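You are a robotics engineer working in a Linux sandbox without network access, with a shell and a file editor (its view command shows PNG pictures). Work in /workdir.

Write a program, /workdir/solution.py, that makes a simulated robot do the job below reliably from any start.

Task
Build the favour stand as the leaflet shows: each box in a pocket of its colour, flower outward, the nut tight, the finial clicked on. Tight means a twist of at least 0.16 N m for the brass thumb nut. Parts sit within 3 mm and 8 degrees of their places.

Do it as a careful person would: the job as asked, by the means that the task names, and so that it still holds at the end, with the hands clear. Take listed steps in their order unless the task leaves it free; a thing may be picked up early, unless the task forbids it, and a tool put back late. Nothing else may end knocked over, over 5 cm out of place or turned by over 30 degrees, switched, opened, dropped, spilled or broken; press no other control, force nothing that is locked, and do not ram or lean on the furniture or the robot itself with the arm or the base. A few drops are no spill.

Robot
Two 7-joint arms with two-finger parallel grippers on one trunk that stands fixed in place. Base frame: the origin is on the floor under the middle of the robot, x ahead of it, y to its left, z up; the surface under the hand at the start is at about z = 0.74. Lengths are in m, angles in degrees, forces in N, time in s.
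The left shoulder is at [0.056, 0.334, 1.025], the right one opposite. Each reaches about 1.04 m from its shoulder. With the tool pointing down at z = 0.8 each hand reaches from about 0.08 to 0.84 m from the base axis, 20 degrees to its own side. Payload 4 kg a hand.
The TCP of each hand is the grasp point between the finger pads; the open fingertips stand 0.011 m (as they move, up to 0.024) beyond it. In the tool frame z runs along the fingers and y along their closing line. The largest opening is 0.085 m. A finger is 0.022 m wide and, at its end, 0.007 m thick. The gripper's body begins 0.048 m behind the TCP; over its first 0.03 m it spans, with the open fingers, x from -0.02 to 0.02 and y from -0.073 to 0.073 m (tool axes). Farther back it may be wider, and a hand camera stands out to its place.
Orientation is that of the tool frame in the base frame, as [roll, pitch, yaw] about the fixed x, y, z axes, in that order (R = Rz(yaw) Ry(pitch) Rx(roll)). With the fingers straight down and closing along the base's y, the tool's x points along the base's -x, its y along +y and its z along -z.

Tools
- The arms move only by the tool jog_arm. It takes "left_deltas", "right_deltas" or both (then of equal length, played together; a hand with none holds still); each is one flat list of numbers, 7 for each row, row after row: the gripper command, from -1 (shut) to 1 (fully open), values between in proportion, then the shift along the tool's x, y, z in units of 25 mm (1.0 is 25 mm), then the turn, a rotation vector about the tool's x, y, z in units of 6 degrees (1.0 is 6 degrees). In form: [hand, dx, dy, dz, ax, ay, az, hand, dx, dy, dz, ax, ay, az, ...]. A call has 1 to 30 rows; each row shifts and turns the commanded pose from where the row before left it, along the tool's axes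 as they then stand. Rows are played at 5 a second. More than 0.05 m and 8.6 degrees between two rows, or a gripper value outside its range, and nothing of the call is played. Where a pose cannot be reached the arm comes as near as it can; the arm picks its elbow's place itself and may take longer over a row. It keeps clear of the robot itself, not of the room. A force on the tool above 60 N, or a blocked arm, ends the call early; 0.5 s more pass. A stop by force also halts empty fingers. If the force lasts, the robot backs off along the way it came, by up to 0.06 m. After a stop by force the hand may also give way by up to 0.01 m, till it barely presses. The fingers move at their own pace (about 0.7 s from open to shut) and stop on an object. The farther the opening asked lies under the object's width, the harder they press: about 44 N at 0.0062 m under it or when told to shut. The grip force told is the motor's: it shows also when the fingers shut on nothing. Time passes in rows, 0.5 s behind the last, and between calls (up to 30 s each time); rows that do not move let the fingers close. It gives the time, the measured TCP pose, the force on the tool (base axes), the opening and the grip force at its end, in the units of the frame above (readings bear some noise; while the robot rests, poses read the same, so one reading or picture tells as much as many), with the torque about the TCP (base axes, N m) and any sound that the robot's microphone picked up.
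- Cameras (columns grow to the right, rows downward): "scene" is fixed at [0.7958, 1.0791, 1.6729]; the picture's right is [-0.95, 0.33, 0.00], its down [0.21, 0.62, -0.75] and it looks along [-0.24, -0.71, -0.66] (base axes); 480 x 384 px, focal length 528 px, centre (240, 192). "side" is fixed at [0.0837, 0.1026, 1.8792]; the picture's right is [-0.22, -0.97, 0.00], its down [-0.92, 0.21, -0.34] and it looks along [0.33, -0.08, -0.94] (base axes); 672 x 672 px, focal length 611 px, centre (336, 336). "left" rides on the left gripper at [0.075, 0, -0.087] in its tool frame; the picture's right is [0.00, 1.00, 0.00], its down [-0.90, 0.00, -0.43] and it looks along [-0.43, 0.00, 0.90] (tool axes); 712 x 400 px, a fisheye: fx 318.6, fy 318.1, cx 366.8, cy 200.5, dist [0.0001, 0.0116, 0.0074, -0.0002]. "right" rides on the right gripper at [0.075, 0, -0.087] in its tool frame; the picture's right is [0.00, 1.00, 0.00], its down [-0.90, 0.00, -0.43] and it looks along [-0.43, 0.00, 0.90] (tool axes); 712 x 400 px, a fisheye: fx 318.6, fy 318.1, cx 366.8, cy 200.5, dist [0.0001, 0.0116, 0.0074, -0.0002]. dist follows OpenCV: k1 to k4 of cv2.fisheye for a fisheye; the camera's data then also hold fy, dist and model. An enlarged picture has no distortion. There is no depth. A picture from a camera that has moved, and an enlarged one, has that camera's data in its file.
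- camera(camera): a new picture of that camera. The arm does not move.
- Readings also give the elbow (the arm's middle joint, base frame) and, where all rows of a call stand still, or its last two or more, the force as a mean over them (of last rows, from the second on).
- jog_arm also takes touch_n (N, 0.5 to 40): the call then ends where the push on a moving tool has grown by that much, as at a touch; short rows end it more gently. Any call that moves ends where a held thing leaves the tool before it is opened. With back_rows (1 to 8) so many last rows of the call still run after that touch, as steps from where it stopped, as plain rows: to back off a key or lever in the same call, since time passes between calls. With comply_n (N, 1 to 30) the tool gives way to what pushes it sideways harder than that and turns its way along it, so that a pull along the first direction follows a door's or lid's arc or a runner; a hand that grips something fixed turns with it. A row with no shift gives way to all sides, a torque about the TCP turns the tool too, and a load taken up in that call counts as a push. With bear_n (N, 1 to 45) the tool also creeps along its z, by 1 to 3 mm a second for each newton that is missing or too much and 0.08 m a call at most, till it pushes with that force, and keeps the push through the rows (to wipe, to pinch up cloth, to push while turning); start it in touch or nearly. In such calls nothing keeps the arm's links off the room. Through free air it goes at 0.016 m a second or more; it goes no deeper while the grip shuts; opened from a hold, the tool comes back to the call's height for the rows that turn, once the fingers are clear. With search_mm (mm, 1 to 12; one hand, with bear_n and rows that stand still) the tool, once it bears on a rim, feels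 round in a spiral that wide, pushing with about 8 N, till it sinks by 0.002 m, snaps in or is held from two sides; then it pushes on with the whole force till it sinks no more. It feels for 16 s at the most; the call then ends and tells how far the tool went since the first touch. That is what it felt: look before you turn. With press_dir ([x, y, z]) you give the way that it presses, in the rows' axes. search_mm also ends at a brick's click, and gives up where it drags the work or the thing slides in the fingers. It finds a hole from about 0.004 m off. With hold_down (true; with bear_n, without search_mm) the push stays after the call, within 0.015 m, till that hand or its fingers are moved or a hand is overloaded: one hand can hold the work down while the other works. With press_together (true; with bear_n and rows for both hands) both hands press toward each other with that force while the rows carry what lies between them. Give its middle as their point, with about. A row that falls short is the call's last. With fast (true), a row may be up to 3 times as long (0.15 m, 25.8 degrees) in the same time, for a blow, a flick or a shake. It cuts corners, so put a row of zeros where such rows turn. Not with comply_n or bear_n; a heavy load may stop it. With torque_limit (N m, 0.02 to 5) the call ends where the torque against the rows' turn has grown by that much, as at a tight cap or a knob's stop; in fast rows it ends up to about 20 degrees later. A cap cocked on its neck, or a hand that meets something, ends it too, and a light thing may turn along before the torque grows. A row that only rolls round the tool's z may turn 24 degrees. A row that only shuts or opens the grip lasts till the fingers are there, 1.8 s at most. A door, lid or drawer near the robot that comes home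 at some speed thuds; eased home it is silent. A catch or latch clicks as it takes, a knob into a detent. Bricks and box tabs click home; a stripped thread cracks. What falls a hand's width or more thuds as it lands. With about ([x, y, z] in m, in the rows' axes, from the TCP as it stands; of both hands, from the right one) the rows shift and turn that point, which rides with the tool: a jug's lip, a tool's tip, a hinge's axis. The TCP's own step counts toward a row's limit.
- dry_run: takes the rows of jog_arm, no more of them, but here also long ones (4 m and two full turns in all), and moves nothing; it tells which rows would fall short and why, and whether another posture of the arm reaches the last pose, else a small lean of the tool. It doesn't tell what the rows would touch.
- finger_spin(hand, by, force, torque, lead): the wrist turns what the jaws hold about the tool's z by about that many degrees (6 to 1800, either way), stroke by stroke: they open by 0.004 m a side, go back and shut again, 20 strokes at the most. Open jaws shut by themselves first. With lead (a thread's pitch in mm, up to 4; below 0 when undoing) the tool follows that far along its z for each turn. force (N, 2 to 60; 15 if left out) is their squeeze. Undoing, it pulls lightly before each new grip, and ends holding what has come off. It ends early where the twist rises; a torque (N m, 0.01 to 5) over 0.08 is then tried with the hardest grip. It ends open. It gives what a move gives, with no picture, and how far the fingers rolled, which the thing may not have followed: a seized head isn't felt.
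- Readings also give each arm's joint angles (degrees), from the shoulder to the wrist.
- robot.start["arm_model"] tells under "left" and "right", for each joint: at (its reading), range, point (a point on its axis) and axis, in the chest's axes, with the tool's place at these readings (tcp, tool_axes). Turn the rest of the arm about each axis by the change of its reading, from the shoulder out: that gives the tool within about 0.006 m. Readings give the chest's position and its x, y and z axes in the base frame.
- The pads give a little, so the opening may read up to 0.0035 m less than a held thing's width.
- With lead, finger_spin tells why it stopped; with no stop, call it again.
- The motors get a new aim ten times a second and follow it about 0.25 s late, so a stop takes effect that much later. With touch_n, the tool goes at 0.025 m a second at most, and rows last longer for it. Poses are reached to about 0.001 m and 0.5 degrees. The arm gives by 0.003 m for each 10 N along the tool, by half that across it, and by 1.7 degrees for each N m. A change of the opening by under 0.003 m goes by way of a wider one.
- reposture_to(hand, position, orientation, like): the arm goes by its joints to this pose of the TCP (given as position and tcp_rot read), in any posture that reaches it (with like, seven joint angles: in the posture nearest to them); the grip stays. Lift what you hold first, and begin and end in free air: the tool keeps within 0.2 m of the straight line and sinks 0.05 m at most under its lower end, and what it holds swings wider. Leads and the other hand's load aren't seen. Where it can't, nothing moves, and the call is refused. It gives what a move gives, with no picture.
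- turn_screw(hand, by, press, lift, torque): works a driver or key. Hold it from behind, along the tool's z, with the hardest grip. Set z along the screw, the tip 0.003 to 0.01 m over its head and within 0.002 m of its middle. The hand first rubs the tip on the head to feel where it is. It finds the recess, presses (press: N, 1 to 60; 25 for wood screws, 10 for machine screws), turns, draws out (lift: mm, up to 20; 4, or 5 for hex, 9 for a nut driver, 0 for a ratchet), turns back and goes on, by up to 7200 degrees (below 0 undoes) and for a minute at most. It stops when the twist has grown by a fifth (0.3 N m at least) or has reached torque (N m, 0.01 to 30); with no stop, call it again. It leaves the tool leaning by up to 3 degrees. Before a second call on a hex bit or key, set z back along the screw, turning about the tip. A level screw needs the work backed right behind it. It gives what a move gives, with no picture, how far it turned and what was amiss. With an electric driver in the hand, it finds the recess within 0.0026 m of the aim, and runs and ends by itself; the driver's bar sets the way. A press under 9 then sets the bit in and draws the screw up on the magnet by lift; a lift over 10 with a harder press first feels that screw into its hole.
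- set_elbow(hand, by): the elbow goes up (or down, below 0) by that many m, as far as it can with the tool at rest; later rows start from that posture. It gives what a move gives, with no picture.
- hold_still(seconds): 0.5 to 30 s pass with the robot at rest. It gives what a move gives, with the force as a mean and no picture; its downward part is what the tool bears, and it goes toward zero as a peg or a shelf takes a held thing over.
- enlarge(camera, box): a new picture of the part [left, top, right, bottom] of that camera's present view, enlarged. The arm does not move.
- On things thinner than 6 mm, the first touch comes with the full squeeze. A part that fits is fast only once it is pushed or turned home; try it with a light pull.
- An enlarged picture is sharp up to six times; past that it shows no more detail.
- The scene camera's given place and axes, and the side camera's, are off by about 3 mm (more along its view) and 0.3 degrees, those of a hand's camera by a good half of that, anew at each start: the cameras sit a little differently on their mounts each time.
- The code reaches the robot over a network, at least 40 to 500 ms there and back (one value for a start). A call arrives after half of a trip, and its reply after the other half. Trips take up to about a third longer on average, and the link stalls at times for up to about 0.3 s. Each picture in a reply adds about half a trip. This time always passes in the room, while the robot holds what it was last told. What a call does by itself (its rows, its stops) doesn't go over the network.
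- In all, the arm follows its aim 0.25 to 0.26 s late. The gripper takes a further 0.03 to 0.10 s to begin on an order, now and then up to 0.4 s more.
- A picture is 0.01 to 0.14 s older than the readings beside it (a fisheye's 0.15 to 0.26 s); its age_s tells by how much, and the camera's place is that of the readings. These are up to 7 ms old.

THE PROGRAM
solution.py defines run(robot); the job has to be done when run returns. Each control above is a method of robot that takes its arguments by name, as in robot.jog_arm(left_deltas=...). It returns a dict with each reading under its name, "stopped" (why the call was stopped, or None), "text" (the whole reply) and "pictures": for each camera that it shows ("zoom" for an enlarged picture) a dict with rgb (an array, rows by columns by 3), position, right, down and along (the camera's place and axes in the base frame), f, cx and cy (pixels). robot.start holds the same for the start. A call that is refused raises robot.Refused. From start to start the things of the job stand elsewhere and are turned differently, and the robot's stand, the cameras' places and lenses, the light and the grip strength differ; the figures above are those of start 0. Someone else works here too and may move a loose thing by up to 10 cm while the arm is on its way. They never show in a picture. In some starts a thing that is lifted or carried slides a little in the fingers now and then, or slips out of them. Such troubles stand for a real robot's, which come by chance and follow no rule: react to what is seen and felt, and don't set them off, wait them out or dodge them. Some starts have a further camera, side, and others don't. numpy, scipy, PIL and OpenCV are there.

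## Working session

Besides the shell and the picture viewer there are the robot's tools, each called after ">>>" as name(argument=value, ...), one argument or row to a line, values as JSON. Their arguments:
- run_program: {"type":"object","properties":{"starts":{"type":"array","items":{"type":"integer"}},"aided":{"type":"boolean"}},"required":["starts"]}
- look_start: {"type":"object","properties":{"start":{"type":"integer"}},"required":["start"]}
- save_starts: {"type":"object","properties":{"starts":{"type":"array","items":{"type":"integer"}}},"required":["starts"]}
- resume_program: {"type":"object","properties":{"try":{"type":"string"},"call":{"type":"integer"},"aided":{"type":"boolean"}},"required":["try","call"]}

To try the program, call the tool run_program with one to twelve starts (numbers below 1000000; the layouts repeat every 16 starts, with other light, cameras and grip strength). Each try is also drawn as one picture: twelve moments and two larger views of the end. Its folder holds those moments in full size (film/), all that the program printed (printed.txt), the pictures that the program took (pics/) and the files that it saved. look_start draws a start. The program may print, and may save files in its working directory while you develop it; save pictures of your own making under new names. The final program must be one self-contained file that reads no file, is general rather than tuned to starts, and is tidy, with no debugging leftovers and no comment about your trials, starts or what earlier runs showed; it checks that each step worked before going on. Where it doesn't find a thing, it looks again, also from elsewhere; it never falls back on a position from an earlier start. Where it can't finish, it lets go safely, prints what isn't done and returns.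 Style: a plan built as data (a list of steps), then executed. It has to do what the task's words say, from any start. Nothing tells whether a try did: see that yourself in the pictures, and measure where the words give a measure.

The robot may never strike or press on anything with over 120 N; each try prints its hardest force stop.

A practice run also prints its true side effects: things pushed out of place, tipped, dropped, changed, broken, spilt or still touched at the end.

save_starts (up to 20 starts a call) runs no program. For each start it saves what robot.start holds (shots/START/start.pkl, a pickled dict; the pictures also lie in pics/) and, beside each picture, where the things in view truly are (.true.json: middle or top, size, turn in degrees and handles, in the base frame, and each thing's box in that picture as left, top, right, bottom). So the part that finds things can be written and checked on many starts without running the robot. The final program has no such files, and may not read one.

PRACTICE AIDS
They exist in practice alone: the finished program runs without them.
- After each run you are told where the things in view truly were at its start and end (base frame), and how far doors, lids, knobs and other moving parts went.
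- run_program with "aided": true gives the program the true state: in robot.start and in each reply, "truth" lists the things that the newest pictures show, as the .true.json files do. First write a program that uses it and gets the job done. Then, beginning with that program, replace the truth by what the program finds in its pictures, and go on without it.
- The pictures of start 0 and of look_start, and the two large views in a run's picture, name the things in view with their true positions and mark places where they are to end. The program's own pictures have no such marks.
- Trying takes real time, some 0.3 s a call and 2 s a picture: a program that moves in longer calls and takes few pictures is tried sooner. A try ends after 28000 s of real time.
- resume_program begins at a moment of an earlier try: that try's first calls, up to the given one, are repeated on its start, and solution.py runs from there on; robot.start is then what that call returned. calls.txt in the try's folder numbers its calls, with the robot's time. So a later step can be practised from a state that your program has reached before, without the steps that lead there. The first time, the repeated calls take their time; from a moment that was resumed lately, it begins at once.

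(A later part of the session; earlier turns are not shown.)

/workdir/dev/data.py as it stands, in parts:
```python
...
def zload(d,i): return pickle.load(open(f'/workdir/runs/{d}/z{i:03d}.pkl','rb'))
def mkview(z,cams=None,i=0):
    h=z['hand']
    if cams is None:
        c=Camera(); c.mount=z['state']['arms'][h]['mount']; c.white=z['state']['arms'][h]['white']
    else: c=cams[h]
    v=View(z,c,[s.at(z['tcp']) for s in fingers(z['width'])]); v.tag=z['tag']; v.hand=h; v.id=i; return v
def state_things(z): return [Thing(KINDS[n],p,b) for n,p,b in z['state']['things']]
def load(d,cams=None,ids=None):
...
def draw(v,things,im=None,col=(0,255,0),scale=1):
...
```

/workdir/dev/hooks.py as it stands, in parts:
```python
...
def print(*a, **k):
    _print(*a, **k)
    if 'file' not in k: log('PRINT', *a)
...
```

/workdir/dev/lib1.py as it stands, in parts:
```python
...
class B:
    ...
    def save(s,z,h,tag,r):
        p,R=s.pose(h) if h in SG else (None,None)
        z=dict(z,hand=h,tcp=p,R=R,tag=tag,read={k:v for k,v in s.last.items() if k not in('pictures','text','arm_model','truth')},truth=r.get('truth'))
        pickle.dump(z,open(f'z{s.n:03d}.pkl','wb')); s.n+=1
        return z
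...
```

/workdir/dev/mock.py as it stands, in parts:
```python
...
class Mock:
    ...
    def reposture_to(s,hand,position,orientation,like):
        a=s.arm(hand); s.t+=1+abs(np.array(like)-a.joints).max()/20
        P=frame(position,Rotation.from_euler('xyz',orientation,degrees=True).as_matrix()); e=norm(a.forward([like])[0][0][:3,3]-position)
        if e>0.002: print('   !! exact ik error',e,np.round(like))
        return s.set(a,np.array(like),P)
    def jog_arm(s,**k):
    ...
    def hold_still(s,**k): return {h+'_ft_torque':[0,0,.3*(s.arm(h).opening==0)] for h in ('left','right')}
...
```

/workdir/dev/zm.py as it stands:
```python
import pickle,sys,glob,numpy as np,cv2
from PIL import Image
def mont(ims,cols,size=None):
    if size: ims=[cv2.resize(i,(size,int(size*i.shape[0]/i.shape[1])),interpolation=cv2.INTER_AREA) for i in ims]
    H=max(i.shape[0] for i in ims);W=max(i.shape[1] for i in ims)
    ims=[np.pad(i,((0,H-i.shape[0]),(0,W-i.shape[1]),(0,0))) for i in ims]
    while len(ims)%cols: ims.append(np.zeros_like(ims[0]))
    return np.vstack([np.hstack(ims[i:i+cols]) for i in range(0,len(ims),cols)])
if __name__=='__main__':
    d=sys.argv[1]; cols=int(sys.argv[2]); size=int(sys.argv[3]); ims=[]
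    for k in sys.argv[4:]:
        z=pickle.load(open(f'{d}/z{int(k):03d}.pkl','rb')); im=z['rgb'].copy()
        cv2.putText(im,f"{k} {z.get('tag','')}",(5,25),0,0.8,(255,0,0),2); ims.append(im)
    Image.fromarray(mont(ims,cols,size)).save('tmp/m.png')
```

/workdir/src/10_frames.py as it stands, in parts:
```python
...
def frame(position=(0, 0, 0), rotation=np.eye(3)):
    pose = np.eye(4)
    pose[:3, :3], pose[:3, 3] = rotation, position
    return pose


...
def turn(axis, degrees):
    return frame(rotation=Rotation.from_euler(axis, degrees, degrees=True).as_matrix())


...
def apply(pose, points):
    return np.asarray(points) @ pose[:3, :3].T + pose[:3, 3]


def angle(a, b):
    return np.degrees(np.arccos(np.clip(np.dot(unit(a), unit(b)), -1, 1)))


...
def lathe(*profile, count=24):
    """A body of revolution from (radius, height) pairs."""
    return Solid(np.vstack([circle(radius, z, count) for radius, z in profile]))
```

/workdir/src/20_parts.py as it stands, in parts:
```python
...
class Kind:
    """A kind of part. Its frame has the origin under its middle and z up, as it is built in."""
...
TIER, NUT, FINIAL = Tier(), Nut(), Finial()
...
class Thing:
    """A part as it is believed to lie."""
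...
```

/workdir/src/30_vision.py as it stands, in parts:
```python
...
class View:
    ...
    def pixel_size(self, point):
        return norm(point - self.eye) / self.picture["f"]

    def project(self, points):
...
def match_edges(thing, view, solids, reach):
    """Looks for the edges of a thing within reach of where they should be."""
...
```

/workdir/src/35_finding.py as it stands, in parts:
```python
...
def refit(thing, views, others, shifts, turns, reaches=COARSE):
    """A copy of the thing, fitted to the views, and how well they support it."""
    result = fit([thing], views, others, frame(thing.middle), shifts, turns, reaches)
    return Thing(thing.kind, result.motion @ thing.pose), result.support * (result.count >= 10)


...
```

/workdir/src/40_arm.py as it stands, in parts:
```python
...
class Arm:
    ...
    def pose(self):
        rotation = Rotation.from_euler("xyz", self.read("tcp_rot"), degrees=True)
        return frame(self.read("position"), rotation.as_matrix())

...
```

```bash
cd /workdir; grep -n "CHOOSE.*pillar" runs/015_start1/log.txt | cut -c1-80; grep -n "CHOOSE.*nut" runs/015_start1/log.txt | cut -c1-80; T=$(grep "CHOOSE.*nut" runs/015_start1/log.txt | head -1 | cut -d' ' -f1); W=220 dev/lg 015_start1 $T $((T+45)) v
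```

```text
368:401 CHOOSE cpu 0.7 right long pillar[0.493, -0.5872, 0.7774]t0.0y86 grasp 0 
470:508 CHOOSE cpu 0.6 right nut[0.5154, -0.4773, 0.7543]t0.0y86 grasp 0 cost 5.
508 . 264 jog_ r 4 [0.4413,-0.1084,0.9348] [0,39,-3,93,-41,77,136] F [-0.4,-0.5,-0.4] Tz 0.02 w 0.0424 0.1 
508 fit short collar 1 [59] d [0.75,1.48,-0.8] [1.5,1.5,-0.7] sup 0.83 21
508 CONFIRM short collar[0.4144,-0.06,0.883]t2.3y29 misfit 1.7 2.3
508 CHOOSE right nut[0.5154,-0.4773,0.7543]t0.0y86 grasp 0 cost 5.8 open 0.045 -> [0.414,-0.061,0.91] True
511 . 266 repo r [0.5152,-0.4771,0.8338] [-0.2,0.2,-0.2] 0 [-18,36,0,97,0,45,134] F [0.0,0.1,-0.5] Tz 0.0 w 0.0424 0.1 
513 . 267 jog_ r 1 [0.5152,-0.4778,0.8341] [-18,36,0,97,0,45,134] F [-0.2,0.4,0.4] Tz 0.01 w 0.0456 0.0 
513 fit nut 1 [61] d [0.54,0.26,2.11] [-4.7,-2.6,-4.3] sup 0.93 48
513 fit nut 1 [61] d [0.59,-1.1,0.09] [-0.0,-0.0,2.5] sup 0.88 48
514 . 270 jog_ r 3 [0.5142,-0.4711,0.8169] [-11,36,4,102,2,37,124] F [0.1,0.1,0.4] Tz -0.02 w 0.0456 0.0 
516 . 271 jog_ r 4 {'touch_n': 5} [0.5145,-0.4759,0.7748] [-12,41,4,104,2,31,125] F [0.4,0.1,0.3] Tz -0.02 w 0.0456 0.1 
518 . 272 jog_ r 1 [0.5145,-0.4758,0.775] [-12,41,4,104,2,31,125] F [-0.1,0.8,1.2] Tz 0.02 w 0.0295 29.0 
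519 . 273 jog_ r 4 [0.5141,-0.4765,0.8378] [-13,34,3,101,3,40,125] F [0.0,0.0,-1.0] Tz -0.02 w 0.0295 29.5 
519 PICK_UP True nut[0.5149,-0.478,0.8192]t5.4y21
521 . 274 repo r [0.4506,-0.2624,0.9551] [0.2,0.3,0.4] 0 [10,16,0,105,2,56,122] F [0.2,-1.3,-1.7] Tz -0.02 w 0.0295 29.6 
523 . 275 repo r [0.4142,-0.0615,0.9742] [0.4,-0.2,0.2] 2 [38,22,2,92,-1,65,123] F [0.3,-0.6,-0.8] Tz 0.03 w 0.0295 29.8 
523 fit base 12 [62] d [0.23,0.36,-0.0] [-0.0,-0.0,-0.0] sup 0.83 118
523 fit nut 1 [63] d [-0.14,-0.42,1.12] [0.2,-2.0,-0.1] sup 1.0 39
524 . 278 jog_ r 2 [0.4139,-0.061,0.9738] [37,22,1,91,-2,66,124] F [0.4,0.4,-0.4] Tz 0.03 w 0.0295 29.5 
526 . 279 jog_ r 2 {'touch_n': 5} [0.4153,-0.0597,0.9597] [36,23,1,92,-2,64,125] F [0.7,-0.1,-0.8] Tz 0.04 w 0.0295 29.2 
527 . 280 jog_ r 2 {'touch_n': 5} [0.4132,-0.0607,0.9603] [37,23,1,93,-2,64,124] F [0.5,0.9,-0.8] Tz -0.01 w 0.0295 29.4 
528 . 281 jog_ r 2 {'touch_n': 5} [0.4144,-0.0617,0.96] [37,23,1,93,-2,64,124] F [0.5,0.0,-0.3] Tz -0.03 w 0.0295 29.4 
529 . 282 jog_ r 2 {'touch_n': 5} [0.4145,-0.0608,0.9607] [36,23,1,92,-2,64,125] F [0.1,0.2,-0.8] Tz -0.03 w 0.0295 29.1 
529 ALIGN True err [-0.08,-0.19,0.57] [0.2,-0.2,-0.3]
530 . 283 jog_ r 7 {'touch_n': 4} [0.4151,-0.0607,0.9565] [36,24,1,93,-2,64,125] F [-0.5,0.6,-0.3] Tz 0.0 w 0.0295 28.8 stopped in row 5 (right hand): the force on the tool changed by as much as was asked; the 
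536 . 284 jog_ r 4 {'bear_n': 6,'search_mm': 3} [0.4165,-0.0609,0.9363] [36,24,0,95,-2,59,125] F [-0.8,0.2,0.8] Tz -0.01 w 0.0295 29.4 stopped in row 4 (right hand): it sank and bears again,or is held from two sides; the
537 . 285 jog_ r 4 {'touch_n': 4} [0.4165,-0.0609,0.9363] [36,24,0,95,-2,59,125] F [-0.1,-0.3,0.0] Tz -0.01 w 0.0295 28.8 stopped in row 3 (right hand): the force on the tool changed by as much as was asked; the 
537 LOWER True err [2.36,-0.12,0.66]
537 SEAT_LOAD True
538 . 286 jog_ r 1 [0.4164,-0.0598,0.9363] [36,25,0,95,-2,60,125] F [0.7,-0.5,-0.4] Tz 0.02 w 0.0403 0.1 
540 . 287 jog_ r 5 [0.4189,-0.0608,0.9957] [35,21,0,88,-1,70,124] F [-0.1,0.7,0.1] Tz 0.03 w 0.0403 0.0 
540 fit nut 1 [64] d [4.03,-0.92,-1.75] [5.8,12.5,4.9] sup 1.0 28
540 PRINT Looking again: the nut does not sit in its place.
545 . 289 repo r [0.3417,-0.5041,1.0499] [-0.3,-0.1,-0.1] 12 [-21,0,12,105,-3,69,35] F [0.2,-0.9,0.1] Tz -0.01 w 0.0403 0.1 
546 . 290 jog_ r 1 [0.3418,-0.5043,1.0502] [-21,0,12,105,-2,69,35] F [0.4,-0.2,0.6] Tz 0.03 w 0.0852 0.2 
548 . 292 repo r [0.5019,-0.4838,1.0498] [-0.1,0.2,-0.2] 1 [-24,7,1,103,-14,47,34] F [-1.2,0.1,0.2] Tz -0.05 w 0.0852 0.1 
551 . 294 repo r [0.4918,-0.334,1.0701] [-0.2,-0.0,0.1] 3 [-54,-11,-43,126,-41,21,42] F [0.3,-0.8,-0.6] Tz 0.0 w 0.0852 0.1 
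```

```bash
cd /workdir; grep -n "PRINT" runs/015_start0/log.txt | cut -c1-120; T=$(grep "CHOOSE.*pillar" runs/015_start0/log.txt | head -1 | cut -d' ' -f1); W=220 dev/lg 015_start0 $T $((T+35)) v
```

```text
327:407 PRINT Looking again: the long pillar has left the fingers.
512:632 PRINT Cannot go on: there is no place to put the nut down.
513:632 PRINT While clearing up: there is no place to put the nut down.
514:632 PRINT Not done: the nut on the stud; the nut tight; four pink boxes in the pink pockets; the finial clicked on; 
386 . 193 jog_ l 5 [0.504,0.0839,0.8444] [34,31,17,122,84,-22,-62] F [0.8,-0.1,0.5] Tz 0.02 w 0.0567 0.0 
386 fit mint box 1 [45] d [0.09,0.63,-0.15] [0.1,0.1,0.1] sup 0.92 12
386 CONFIRM mint box[0.5323,0.0549,0.7855]t0.4y-137 misfit 0.5 0.4
386 CHOOSE right long pillar[0.7658,-0.3696,0.7774]t0.0y80 grasp 0 cost 1.9 open 0.048 -> [0.603,-0.021,0.763] True
390 . 195 repo l [0.5502,0.3544,1.0134] [-0.2,0.6,0.0] 0 [11,6,8,122,39,14,-25] F [-0.9,0.7,-0.4] Tz -0.01 w 0.0567 0.0 
393 . 196 repo l [0.3597,0.36,1.0698] [-0.3,0.0,-0.2] 0 [-9,-18,0,122,-5,51,12] F [-0.2,0.3,-0.3] Tz -0.01 w 0.0567 0.1 
398 . 197 repo r [0.7246,-0.3925,0.8574] [-0.1,0.4,0.1] 1 [-19,45,-1,91,-67,30,104] F [0.4,0.6,0.3] Tz 0.02 w 0.0563 0.0 
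399 . 198 jog_ r 1 [0.7244,-0.3924,0.8572] [-19,45,-1,91,-67,30,104] F [0.2,1.0,0.6] Tz 0.0 w 0.0485 0.1 
399 fit long pillar 1 [47] d [-0.37,-0.67,-0.05] [0.4,-0.2,2.1] sup 0.84 48
399 fit long pillar 1 [47] d [-0.16,-0.24,-0.01] [0.0,-0.0,-6.4] sup 0.84 48
401 . 201 jog_ r 2 [0.735,-0.3859,0.8416] [-18,46,-3,92,-72,24,105] F [-0.3,-0.3,-0.3] Tz 0.01 w 0.0485 0.0 
403 . 202 jog_ r 3 {'touch_n': 5} [0.7585,-0.3741,0.8117] [-16,51,-2,88,-73,23,105] F [0.4,-0.6,0.0] Tz 0.04 w 0.0485 0.0 
405 . 203 jog_ r 1 [0.7583,-0.3741,0.8117] [-16,51,-2,88,-73,23,105] F [-0.2,0.4,-0.7] Tz 0.0 w 0.0316 20.7 
407 . 204 jog_ r 4 [0.7567,-0.3737,0.8726] [-12,45,2,87,-65,29,93] F [0.1,-0.1,-0.2] Tz 0.01 w 0.0276 0.0 stopped in row 4 (right hand): the held thing left the tool; the commanded pose is now the 
407 PRINT Looking again: the long pillar has left the fingers.
408 . 205 jog_ r 4 [0.7565,-0.3741,0.9126] [-10,41,6,85,-60,33,86] F [-0.8,-0.5,0.2] Tz 0.0 w 0.0276 0.1 
412 . 206 repo r [0.4414,-0.4522,1.0499] [-0.6,-0.2,-0.1] 3 [-16,9,3,95,-2,70,20] F [0.5,-0.9,0.4] Tz 0.01 w 0.0276 0.1 
414 . 207 jog_ r 1 [0.4415,-0.4522,1.05] [-16,9,3,95,-2,70,20] F [-0.4,0.8,-1.2] Tz -0.03 w 0.0847 0.0 
416 . 209 repo r [0.6022,-0.4319,1.0503] [0.2,0.1,0.3] 0 [-13,17,0,90,-8,48,18] F [-0.1,-0.5,0.3] Tz 0.02 w 0.0847 0.0 
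421 . 211 repo r [0.5921,-0.2821,1.0698] [0.1,-0.1,-0.2] 4 [-43,13,-60,112,54,24,-55] F [0.4,0.2,0.0] Tz 0.01 w 0.0847 0.0 
```

```bash
cd /workdir; cat > tmp/n1.py <<'E'
from data import *
ims=[]
for d,i in (('015_start1',61),('015_start1',63),('015_start1',64)):
    z=zload(d,i); print(z['rgb'].shape,z['f'],z['tag']); ims.append(z['rgb'])
from zm import mont
from PIL import Image
Image.fromarray(mont(ims,3,620)).save('tmp/m.png')
E
dev/py tmp/n1.py
```

```text
(712, 712, 3) 2099.7 put/pick_up
(712, 712, 3) 1581.0 put/seat_load
(712, 712, 3) 2091.4 put/confirm
```

View /workdir/tmp/m.png

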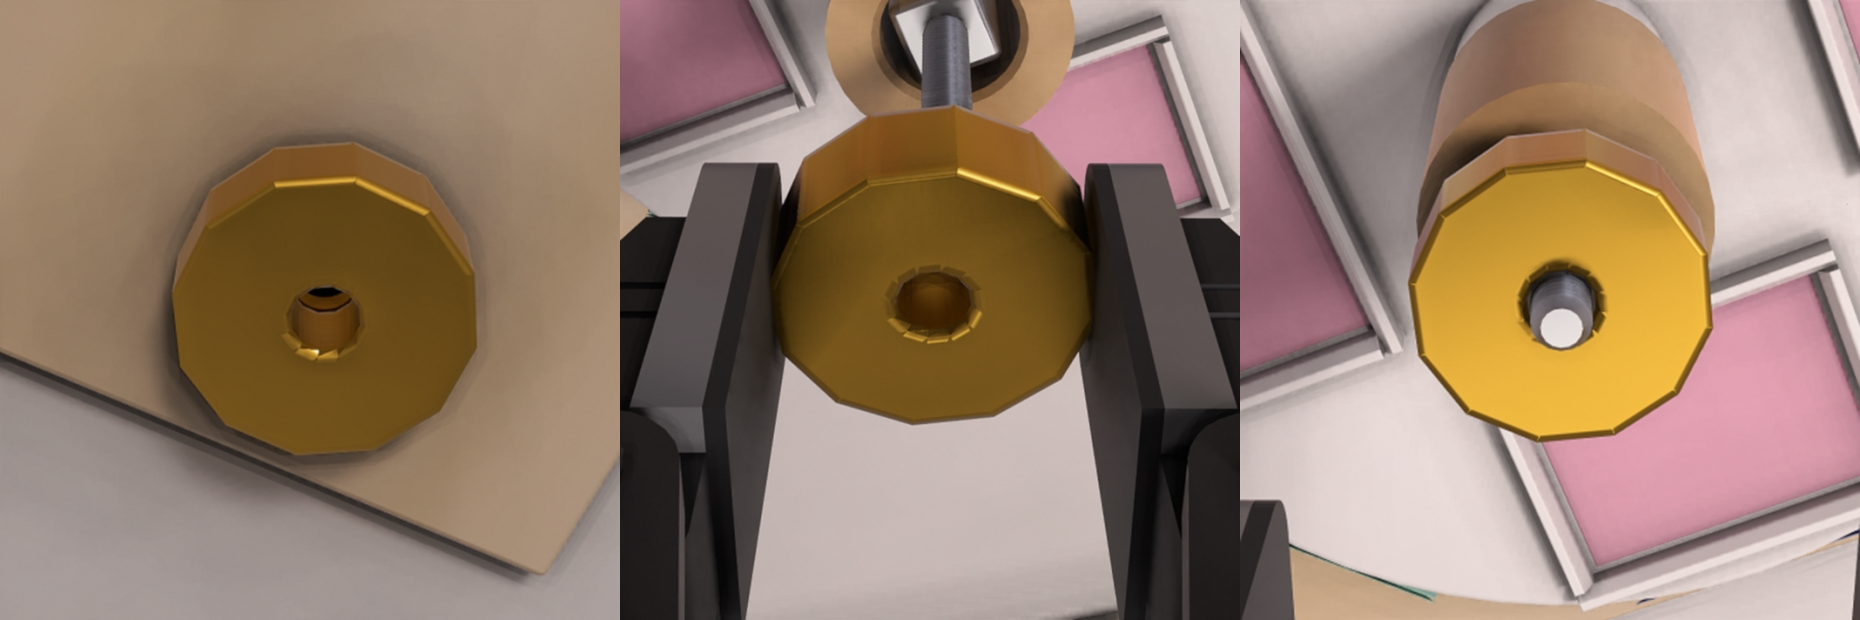

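```bash
cd /workdir; cat > tmp/n2.py <<'E'
from data import *
from scipy.optimize import least_squares
s=712/620
z=zload('015_start1',61); v=mkview(z)
top=np.array([(276,181),(355,177),(429,210),(472,273),(476,345),(440,410),(375,449),(298,454),(226,424),(181,365),(173,294),(208,221)])*s
bot={0:(276,149),1:(354,143),2:(424,176),11:(211,184)}
def res(p,v=v):
    x,y,a,R,H,z0=p[:6]
    def P(k,h): return [x+R*np.cos(a-k*np.pi/6),y+R*np.sin(a-k*np.pi/6),z0+h]
    r=[v.project(np.array(P(k,H)))-top[k] for k in range(12)]+[v.project(np.array(P(k,0)))-np.array(b)*s for k,b in bot.items()]
    return np.append(np.ravel(r),(z0-0.748)*1e5)
best=min((least_squares(res,[0.515,-0.478,a,0.015,0.012,0.748],x_scale=[1e-3,1e-3,.1,1e-3,1e-3,1e-3]) for a in np.arange(0,6.3,0.5)),key=lambda r:r.cost)
print(best.x,np.abs(best.fun).max(), v.eye)
x,y,a,R,H,z0=best.x
print('centre px',v.project(np.array([x,y,z0+H]))/s, v.pixel_size(np.array([x,y,z0+H]))*s)
E
dev/py tmp/n2.py; python - <<'E'
import pickle
from PIL import Image
import numpy as np
a=[]
for i,(x,y) in ((61,(373,372)),(63,(362,350)),(64,(372,350))):
    z=pickle.load(open(f'/workdir/runs/015_start1/z{i:03d}.pkl','rb'))
    a.append(np.array(Image.fromarray(z['rgb'][y-80:y+80,x-80:x+80]).resize((480,480),Image.BICUBIC)))
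Image.fromarray(np.hstack(a)).save('/workdir/tmp/m.png')
E
```

```text
[ 0.5166 -0.4782  2.3453  0.0153  0.0102  0.748 ] 5.216551462742331 [ 0.4831 -0.412   0.9236]
centre px [325.6641 319.4645] 9.918557184570463e-05
```

View /workdir/tmp/m.png

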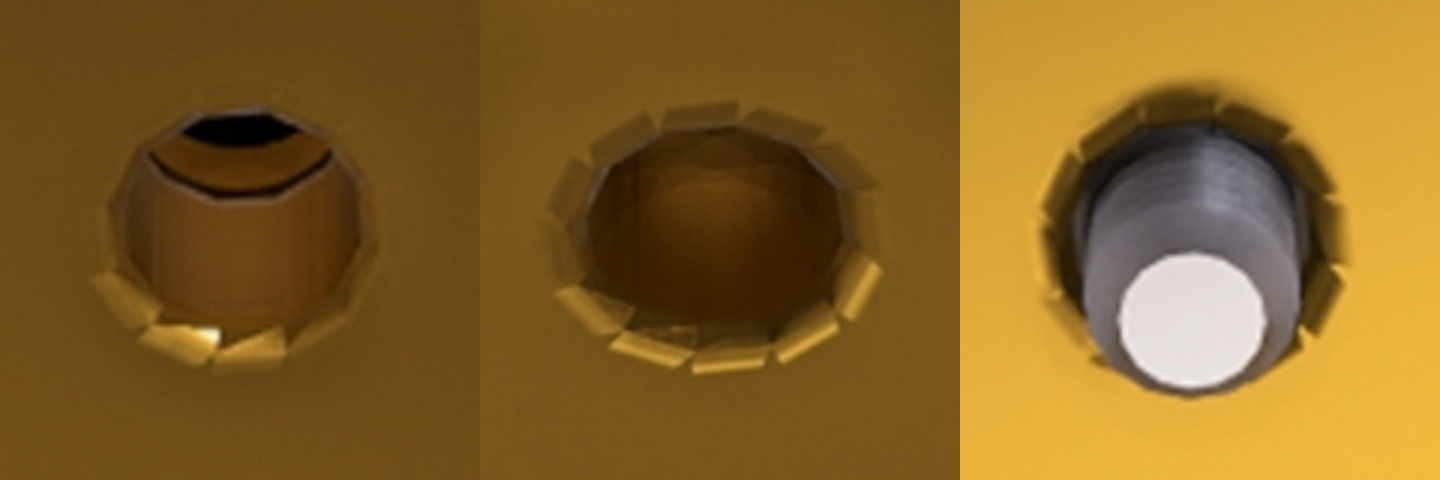

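```bash
cd /workdir; cat > tmp/n3.py <<'E'
from data import *
import glob
def nutkind(R,H,n=12):
    k=Kind('nut','brass',[lathe((R,0),(R,H),count=n)]); k.is_round=True; return k
pics=[]
for d in ('015_start0','015_start1','015_start3'):
    for f in sorted(glob.glob(f'runs/{d}/z*.pkl')):
        z=pickle.load(open(f,'rb'))
        if z.get('model')=='fisheye' or not z['state']: continue
        T=state_things(z); nut=[t for t in T if t.kind is NUT]
        if not nut: continue
        v=mkview(z)
        if norm(v.project(nut[0].middle)-356)<120 and z['f']>1400: pics.append((d,int(f[-7:-4]),v,nut[0],z))
for d,i,v,nut,z in pics:
    out=[]
    for R,H in itertools.product((0.015,0.0153,0.0156),(0.01,0.011,0.012)):
        k=nutkind(R,H); best=None
        for yaw in (0,10,20):
            g=Thing(k,frame(nut.middle)@turn('z',yaw)@frame(-k.middle))
            t,s=refit(g,[v],[],[0.004]*3,[20]*3,(0.003,0.002,0.001,0.0006,0.0004))
            m=match_edges(t,v,[],0.0005); rms=np.sqrt(np.median(m.offsets**2))
            if best is None or rms<best[0]: best=(rms,t)
        t=best[1]; loc=apply(inv(z['tcp']),t.pose[:3,3])
        out.append(f"{R*1e3:.1f}/{H*1e3:.0f}: {best[0]*1e3:.2f} t{angle(t.pose[:3,2],[0,0,1]):.1f} z{t.pose[2,3]:.4f}")
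    print(d,i,z['tag'],'tooltilt',round(angle(z['tcp'][:3,2],[0,0,-1]),1)); print('   ',' | '.join(out))
E
dev/py tmp/n3.py
```

```text
015_start0 75 put/pick_up tooltilt 0.1
    15.0/10: 0.03 t3.4 z0.7505 | 15.0/11: 0.05 t4.7 z0.7484 | 15.0/12: 0.07 t7.8 z0.7464 | 15.3/10: 0.04 t3.0 z0.7477 | 15.3/11: 0.08 t4.7 z0.7456 | 15.3/12: 0.08 t7.3 z0.7435 | 15.6/10: 0.04 t2.7 z0.7448 | 15.6/11: 0.06 t4.8 z0.7428 | 15.6/12: 0.08 t6.5 z0.7406
015_start0 77 put/seat_load tooltilt 0.2
    15.0/10: 0.01 t2.1 z0.9519 | 15.0/11: 0.03 t3.6 z0.9503 | 15.0/12: 0.04 t6.0 z0.9489 | 15.3/10: 0.01 t2.0 z0.9502 | 15.3/11: 0.03 t3.2 z0.9483 | 15.3/12: 0.03 t5.3 z0.9469 | 15.6/10: 0.02 t2.2 z0.9485 | 15.6/11: 0.03 t2.9 z0.9464 | 15.6/12: 0.05 t5.3 z0.9452
015_start0 79 put/seat_load tooltilt 8.2
    15.0/10: 0.02 t9.8 z0.9506 | 15.0/11: 0.04 t11.5 z0.9488 | 15.0/12: 0.04 t13.5 z0.9473 | 15.3/10: 0.02 t9.7 z0.9487 | 15.3/11: 0.02 t11.1 z0.9468 | 15.3/12: 0.05 t13.6 z0.9455 | 15.6/10: 0.02 t9.9 z0.9469 | 15.6/11: 0.03 t12.2 z0.9456 | 15.6/12: 0.05 t12.9 z0.9433
015_start0 81 put/seat_load tooltilt 8.2
    15.0/10: 0.02 t9.6 z0.9505 | 15.0/11: 0.04 t11.9 z0.9491 | 15.0/12: 0.04 t13.2 z0.9471 | 15.3/10: 0.01 t9.4 z0.9486 | 15.3/11: 0.03 t12.0 z0.9473 | 15.3/12: 0.07 t11.9 z0.9444 | 15.6/10: 0.01 t9.8 z0.9469 | 15.6/11: 0.03 t12.0 z0.9456 | 15.6/12: 0.07 t13.5 z0.9438
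015_start1 61 put/pick_up tooltilt 0.2
    15.0/10: 0.03 t2.9 z0.7512 | 15.0/11: 0.09 t1.9 z0.7483 | 15.0/12: 0.11 t12.4 z0.7500 | 15.3/10: 0.04 t2.8 z0.7484 | 15.3/11: 0.10 t4.0 z0.7463 | 15.3/12: 0.11 t12.6 z0.7470 | 15.6/10: 0.08 t2.5 z0.7455 | 15.6/11: 0.14 t3.9 z0.7436 | 15.6/12: 0.07 t16.7 z0.7458
015_start1 63 put/seat_load tooltilt 0.1
    15.0/10: 0.01 t6.6 z0.9502 | 15.0/11: 0.03 t8.3 z0.9484 | 15.0/12: 0.03 t9.9 z0.9466 | 15.3/10: 0.02 t6.6 z0.9485 | 15.3/11: 0.01 t8.2 z0.9467 | 15.3/12: 0.03 t10.1 z0.9451 | 15.6/10: 0.01 t6.3 z0.9466 | 15.6/11: 0.02 t8.3 z0.9451 | 15.6/12: 0.04 t10.2 z0.9435
015_start1 64 put/confirm tooltilt 1.9
    15.0/10: 0.09 t17.0 z0.9065 | 15.0/11: 0.14 t28.6 z0.9104 | 15.0/12: 0.11 t15.7 z0.9098 | 15.3/10: 0.13 t16.9 z0.9036 | 15.3/11: 0.20 t27.9 z0.9079 | 15.3/12: 0.12 t19.4 z0.9104 | 15.6/10: 0.22 t25.9 z0.9065 | 15.6/11: 0.13 t8.9 z0.9088 | 15.6/12: 0.13 t17.9 z0.9090
015_start3 63 put/pick_up tooltilt 0.1
    15.0/10: 0.03 t1.2 z0.7510 | 15.0/11: 0.04 t3.1 z0.7488 | 15.0/12: 0.09 t5.7 z0.7468 | 15.3/10: 0.02 t1.1 z0.7481 | 15.3/11: 0.04 t3.4 z0.7461 | 15.3/12: 0.11 t6.0 z0.7442 | 15.6/10: 0.02 t1.0 z0.7452 | 15.6/11: 0.04 t2.9 z0.7431 | 15.6/12: 0.09 t5.6 z0.7414
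015_start3 65 put/seat_load tooltilt 0.2
    15.0/10: 0.03 t2.0 z0.9540 | 15.0/11: 0.03 t3.3 z0.9521 | 15.0/12: 0.04 t4.8 z0.9502 | 15.3/10: 0.02 t1.8 z0.9522 | 15.3/11: 0.03 t3.0 z0.9502 | 15.3/12: 0.03 t4.7 z0.9485 | 15.6/10: 0.02 t1.6 z0.9503 | 15.6/11: 0.03 t3.1 z0.9486 | 15.6/12: 0.04 t4.7 z0.9468
015_start3 67 put/seat_load tooltilt 8.2
    15.0/10: 0.03 t9.9 z0.9519 | 15.0/11: 0.04 t11.4 z0.9500 | 15.0/12: 0.04 t12.6 z0.9478 | 15.3/10: 0.03 t9.9 z0.9500 | 15.3/11: 0.04 t11.3 z0.9481 | 15.3/12: 0.17 t13.6 z0.9460 | 15.6/10: 0.03 t9.9 z0.9481 | 15.6/11: 0.21 t7.8 z0.9503 | 15.6/12: 0.24 t23.0 z0.9487
015_start3 69 put/seat_load tooltilt 8.2
    15.0/10: 0.02 t9.6 z0.9521 | 15.0/11: 0.03 t10.9 z0.9501 | 15.0/12: 0.03 t12.3 z0.9481 | 15.3/10: 0.03 t9.4 z0.9501 | 15.3/11: 0.05 t11.1 z0.9484 | 15.3/12: 0.13 t13.2 z0.9468 | 15.6/10: 0.15 t9.4 z0.9483 | 15.6/11: 0.20 t15.9 z0.9508 | 15.6/12: 0.18 t4.4 z0.9527
```

```bash
cd /workdir; cat > tmp/n4.py <<'E'
from data import *
import glob
from zm import mont
from PIL import Image
ims=[]
for d in ('015_start0','015_start1','015_start3'):
    for f in sorted(glob.glob(f'runs/{d}/z*.pkl')):
        z=pickle.load(open(f,'rb'))
        if z.get('model')=='fisheye' or not z['state'] or 'seat_load' not in z['tag']: continue
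        T=state_things(z); ld=z['state']['arms'][z['hand']]['load']
        if ld is None or not isinstance(T[ld].kind,Tube): continue
        v=mkview(z); im=draw(v,[T[ld]]); cv2.putText(im,d[-1]+' '+f[-7:-4],(5,30),0,1,(255,0,0),2); ims.append(im); print(d,f[-7:-4],T[ld].kind.name,z['f'])
Image.fromarray(mont(ims[:8],4,480)).save('tmp/m.png')
E
dev/py tmp/n4.py
```

```text
015_start0 063 long pillar 859.6
015_start0 072 short collar 1126.2
015_start1 049 long pillar 855.0
015_start1 058 short collar 1120.7
015_start3 049 long pillar 853.1
015_start3 058 short collar 1118.4
015_start3 060 short collar 1123.8
```

View /workdir/tmp/m.png

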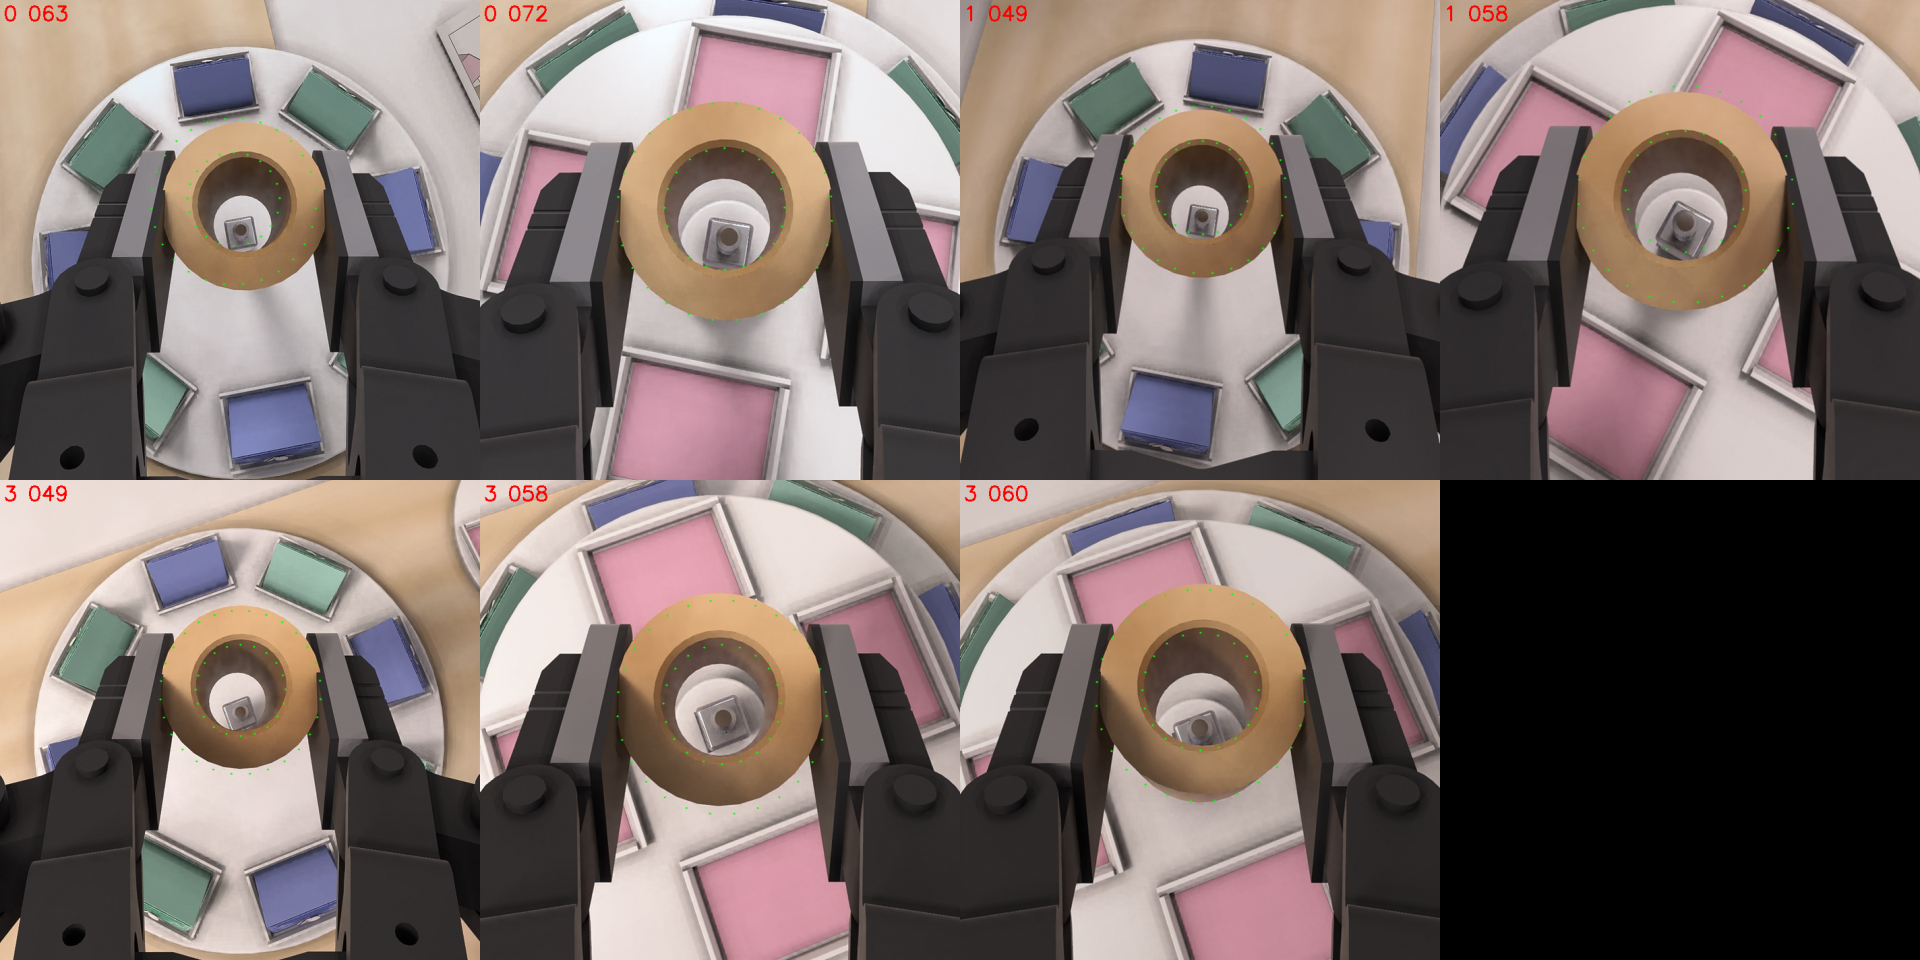

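```bash
cd /workdir; sed -n 270,284p runs/015_start1/calls.txt | cut -c1-400; grep -m3 "stopped in" runs/015_start1/log.txt | cut -c1-300; head -c 1500 runs/015_start1/printed.txt
```

```text
270 514.1 s jog_arm
271 516.5 s jog_arm
272 517.6 s jog_arm
273 519.0 s jog_arm
274 521.2 s reposture_to
275 523.1 s reposture_to
276 523.2 s camera
277 523.4 s enlarge
278 524.4 s jog_arm
279 525.7 s jog_arm
280 526.7 s jog_arm
281 527.6 s jog_arm
282 528.6 s jog_arm
283 530.2 s jog_arm
284 535.9 s jog_arm
145    . 57 jog_ l 8 {'touch_n': 4} [0.52, -0.0609, 0.7979]   [37, 57, -2, 59, -1, 68, 142] F [-0.6, -0.1, 0.3] Tz 0.05 w 0.0458 8.1 stopped in row 8 (left hand): the force on the tool changed by as much as was asked; the c 
184    . 78 jog_ r 8 {'touch_n': 4} [0.4137, -0.1679, 0.7955]   [-3, 35, -10, 124, -48, 25, 129] F [0.4, 0.4, -0.5] Tz 0.01 w 0.0457 6.2 stopped in row 8 (right hand): the force on the tool changed by as much as was asked; the  
227    . 98 jog_ l 8 {'touch_n': 4} [0.3102, -0.0602, 0.7982]   [55, 39, -1, 101, 1, 39, 122] F [0.5, -0.6, 0.8] Tz 0.0 w 0.0456 6.7 stopped in row 8 (left hand): the force on the tool changed by as much as was asked; the c 
Looking again: the nut does not sit in its place.
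Cannot go on: no nut was found.
Not done: the nut on the stud; the nut tight; four pink boxes in the pink pockets; the finial clicked on; a last look, and the hands clear.
```

```bash
cd /workdir; cp solution.py tmp/sol_keep.py; cat > solution.py <<'E'
import numpy as np
from scipy.spatial.transform import Rotation as R
def run(robot):
    np.set_printoptions(precision=2, suppress=True)
    P=np.array([0.5,-0.1,0.98]); rot=[180,0,180]; M=R.from_euler('xyz',rot,degrees=True).as_matrix()
    def show(tag,r,P):
        e=(np.array(r['right_position'])-P)*1e3
        a=(R.from_euler('xyz',r['right_tcp_rot'],degrees=True)*R.from_euler('xyz',rot,degrees=True).inv()).as_rotvec(degrees=True)
        print(tag,e,a)
    show('repo',robot.reposture_to(hand='right',position=P.tolist(),orientation=rot),P)
    def jog(d,n=1,z=1,**k):
        nonlocal P
        d=np.array(d)*1e-3; P=P+d
        rows=[[1,*(M.T@d/n/0.025),0,0,0]]*n+[[1,0,0,0,0,0,0]]*z
        show(f'jog {d*1e3} {n} {z} {k}',robot.jog_arm(right_deltas=[float(v) for r in rows for v in r],**k),P)
    for _ in range(4): jog((0,0,0),1,0)
    show('still',robot.hold_still(seconds=1),P)
    for _ in range(4): jog((0,0,-5),3)
    for _ in range(4): jog((0,0,-5),3,touch_n=4)
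    for _ in range(3): jog((0,0,10),1,4)
    for _ in range(4): jog((1,0,0))
    for _ in range(4): jog((-1,0,0))
    for k in range(5):
        P=P+[0,0,-0.003]; show('repo',robot.reposture_to(hand='right',position=P.tolist(),orientation=rot),P)
    for k in range(3):
        P=P+[0,0,-0.003]; show('repo',robot.reposture_to(hand='right',position=P.tolist(),orientation=rot),P); jog((0,0,-5),3,touch_n=4)
E
```

```text
(no output)
```

>>> run_program(
  starts=[0],
)

```text
start 0: the program ran to its end; ended at 42 s after 36 calls; force stops 0; side effects: none; picture: runs/016_start0/film.png
truly, at the start (base frame, m): favour stand base middle [0.602, -0.021, 0.838], turned 88.0 degrees; upper tier middle [0.56, -0.28, 0.761], turned -90.0 degrees; long pillar middle [0.766, -0.37, 0.777], turned -177.0 degrees; short collar middle [0.354, -0.361, 0.768], turned -151.0 degrees; small blue favour box middle [0.501, 0.352, 0.771], turned 40.0 degrees; small mint favour box middle [0.326, 0.378, 0.769], turned 69.0 degrees; small blue favour box middle [0.496, 0.456, 0.767], turned 71.0 degrees; small mint favour box middle [0.496, 0.198, 0.771], turned 66.0 degrees; small blue favour box middle [0.346, 0.279, 0.771], turned -34.0 degrees; small mint favour box middle [0.426, 0.459, 0.767], turned -123.0 degrees; small blue favour box middle [0.745, 0.276, 0.763], turned -27.0 degrees; small mint favour box middle [0.621, 0.486, 0.763], turned -6.0 degrees; small pink favour box middle [0.337, 0.143, 0.771], turned 140.0 degrees; small pink favour box middle [0.419, 0.054, 0.771], turned 46.0 degrees; small pink favour box middle [0.312, -0.195, 0.767], turned -80.0 degrees; small pink favour box middle [0.584, -0.531, 0.763], turned -135.0 degrees
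truly, at the end (base frame, m): favour stand base middle [0.602, -0.021, 0.838], turned 88.0 degrees; upper tier middle [0.56, -0.28, 0.761], turned -90.0 degrees; long pillar middle [0.766, -0.37, 0.777], turned -177.0 degrees; short collar middle [0.354, -0.361, 0.768], turned -151.0 degrees; small blue favour box middle [0.501, 0.352, 0.771], turned 40.0 degrees; small mint favour box middle [0.326, 0.378, 0.769], turned 69.0 degrees; small blue favour box middle [0.496, 0.456, 0.767], turned 71.0 degrees; small mint favour box middle [0.496, 0.198, 0.771], turned 66.0 degrees; small blue favour box middle [0.346, 0.279, 0.771], turned -34.0 degrees; small mint favour box middle [0.426, 0.459, 0.767], turned -123.0 degrees; small blue favour box middle [0.745, 0.276, 0.763], turned -27.0 degrees; small mint favour box middle [0.621, 0.486, 0.763], turned -6.0 degrees; small pink favour box middle [0.337, 0.143, 0.771], turned 140.0 degrees; small pink favour box middle [0.419, 0.054, 0.771], turned 46.0 degrees; small pink favour box middle [0.312, -0.195, 0.767], turned -80.0 degrees; small pink favour box middle [0.584, -0.531, 0.763], turned -135.0 degrees
repo [ 0.4  0.  -0.7] [-0.   0.1  0. ]
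jog [0. 0. 0.] 1 0 {} [ 0.   0.1 -0.2] [-0.  0. -0.]
jog [0. 0. 0.] 1 0 {} [ 0.   0.  -0.1] [-0.  0. -0.]
jog [0. 0. 0.] 1 0 {} [-0.1  0.  -0.2] [-0.  0. -0.]
jog [0. 0. 0.] 1 0 {} [ 0.   0.  -0.1] [-0.  0. -0.]
still [ 0.   0.  -0.1] [-0.  0. -0.]
jog [ 0.  0. -5.] 3 1 {} [0.  0.2 0.5] [-0.  0. -0.]
jog [ 0.  0. -5.] 3 1 {} [0.2 0.  0.4] [-0.  0. -0.]
jog [ 0.  0. -5.] 3 1 {} [ 0.1  0.1 -0.1] [-0.  0. -0.]
jog [ 0.  0. -5.] 3 1 {} [ 0.1  0.  -0.5] [-0.  0. -0.]
jog [ 0.  0. -5.] 3 1 {'touch_n': 4} [ 0.4  0.5 -0.4] [-0.  0. -0.]
jog [ 0.  0. -5.] 3 1 {'touch_n': 4} [-0.3 -0.9 -0.6] [-0.  0. -0.]
jog [ 0.  0. -5.] 3 1 {'touch_n': 4} [ 0.  -0.3 -0.6] [-0.  0. -0.]
jog [ 0.  0. -5.] 3 1 {'touch_n': 4} [ 0.1 -0.3 -1.1] [-0.  0. -0.]
jog [ 0.  0. 10.] 1 4 {} [-0.3 -0.3 -0.6] [-0.  0. -0.]
jog [ 0.  0. 10.] 1 4 {} [-0.7 -1.4 -1.1] [-0.  0. -0.]
jog [ 0.  0. 10.] 1 4 {} [-0.6 -0.7 -0.8] [-0.  0. -0.]
jog [1. 0. 0.] 1 1 {} [-0.4 -1.1 -0.8] [-0.  0. -0.]
jog [1. 0. 0.] 1 1 {} [ 0.3 -0.3 -0.9] [-0.  -0.   0.1]
jog [1. 0. 0.] 1 1 {} [-0.3 -0.6 -1.2] [-0.  0. -0.]
jog [1. 0. 0.] 1 1 {} [-0.3  0.  -1.2] [-0.  0. -0.]
jog [-1.  0.  0.] 1 1 {} [-0.4  0.4 -1. ] [-0.  0. -0.]
jog [-1.  0.  0.] 1 1 {} [-0.5 -0.4 -0.7] [-0.  0. -0.]
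jog [-1.  0.  0.] 1 1 {} [-0.4  0.  -0.9] [-0.  0. -0.]
jog [-1.  0.  0.] 1 1 {} [-0.2  0.3 -0.7] [-0.  0. -0.]
repo [-0.5  0.5  0. ] [-0.  0. -0.]
repo [-0.3  0.3 -0.3] [-0.  -0.   0.1]
repo [-0.3  0.4  0.3] [-0.  0. -0.]
repo [-0.4  0.3 -0.4] [-0.  0. -0.]
repo [0.1 0.1 0.2] [-0.  0. -0.]
repo [-0.1  0.6 -0.4] [-0.  -0.   0.1]
jog [ 0.  0. -5.] 3 1 {'touch_n': 4} [-0.2  0.4 -0.2] [-0.  0. -0.]
repo [-0.1  0.3 -0.2] [-0.  0. -0.]
jog [ 0.  0. -5.] 3 1 {'touch_n': 4} [-0.1 -0.3  0. ] [-0.  0. -0.]
repo [ 0.  -0.1 -0.3] [-0.  0. -0.]
jog [ 0.  0. -5.] 3 1 {'touch_n': 4} [-0.2 -0.3 -0.3] [-0.  0. -0.]
```

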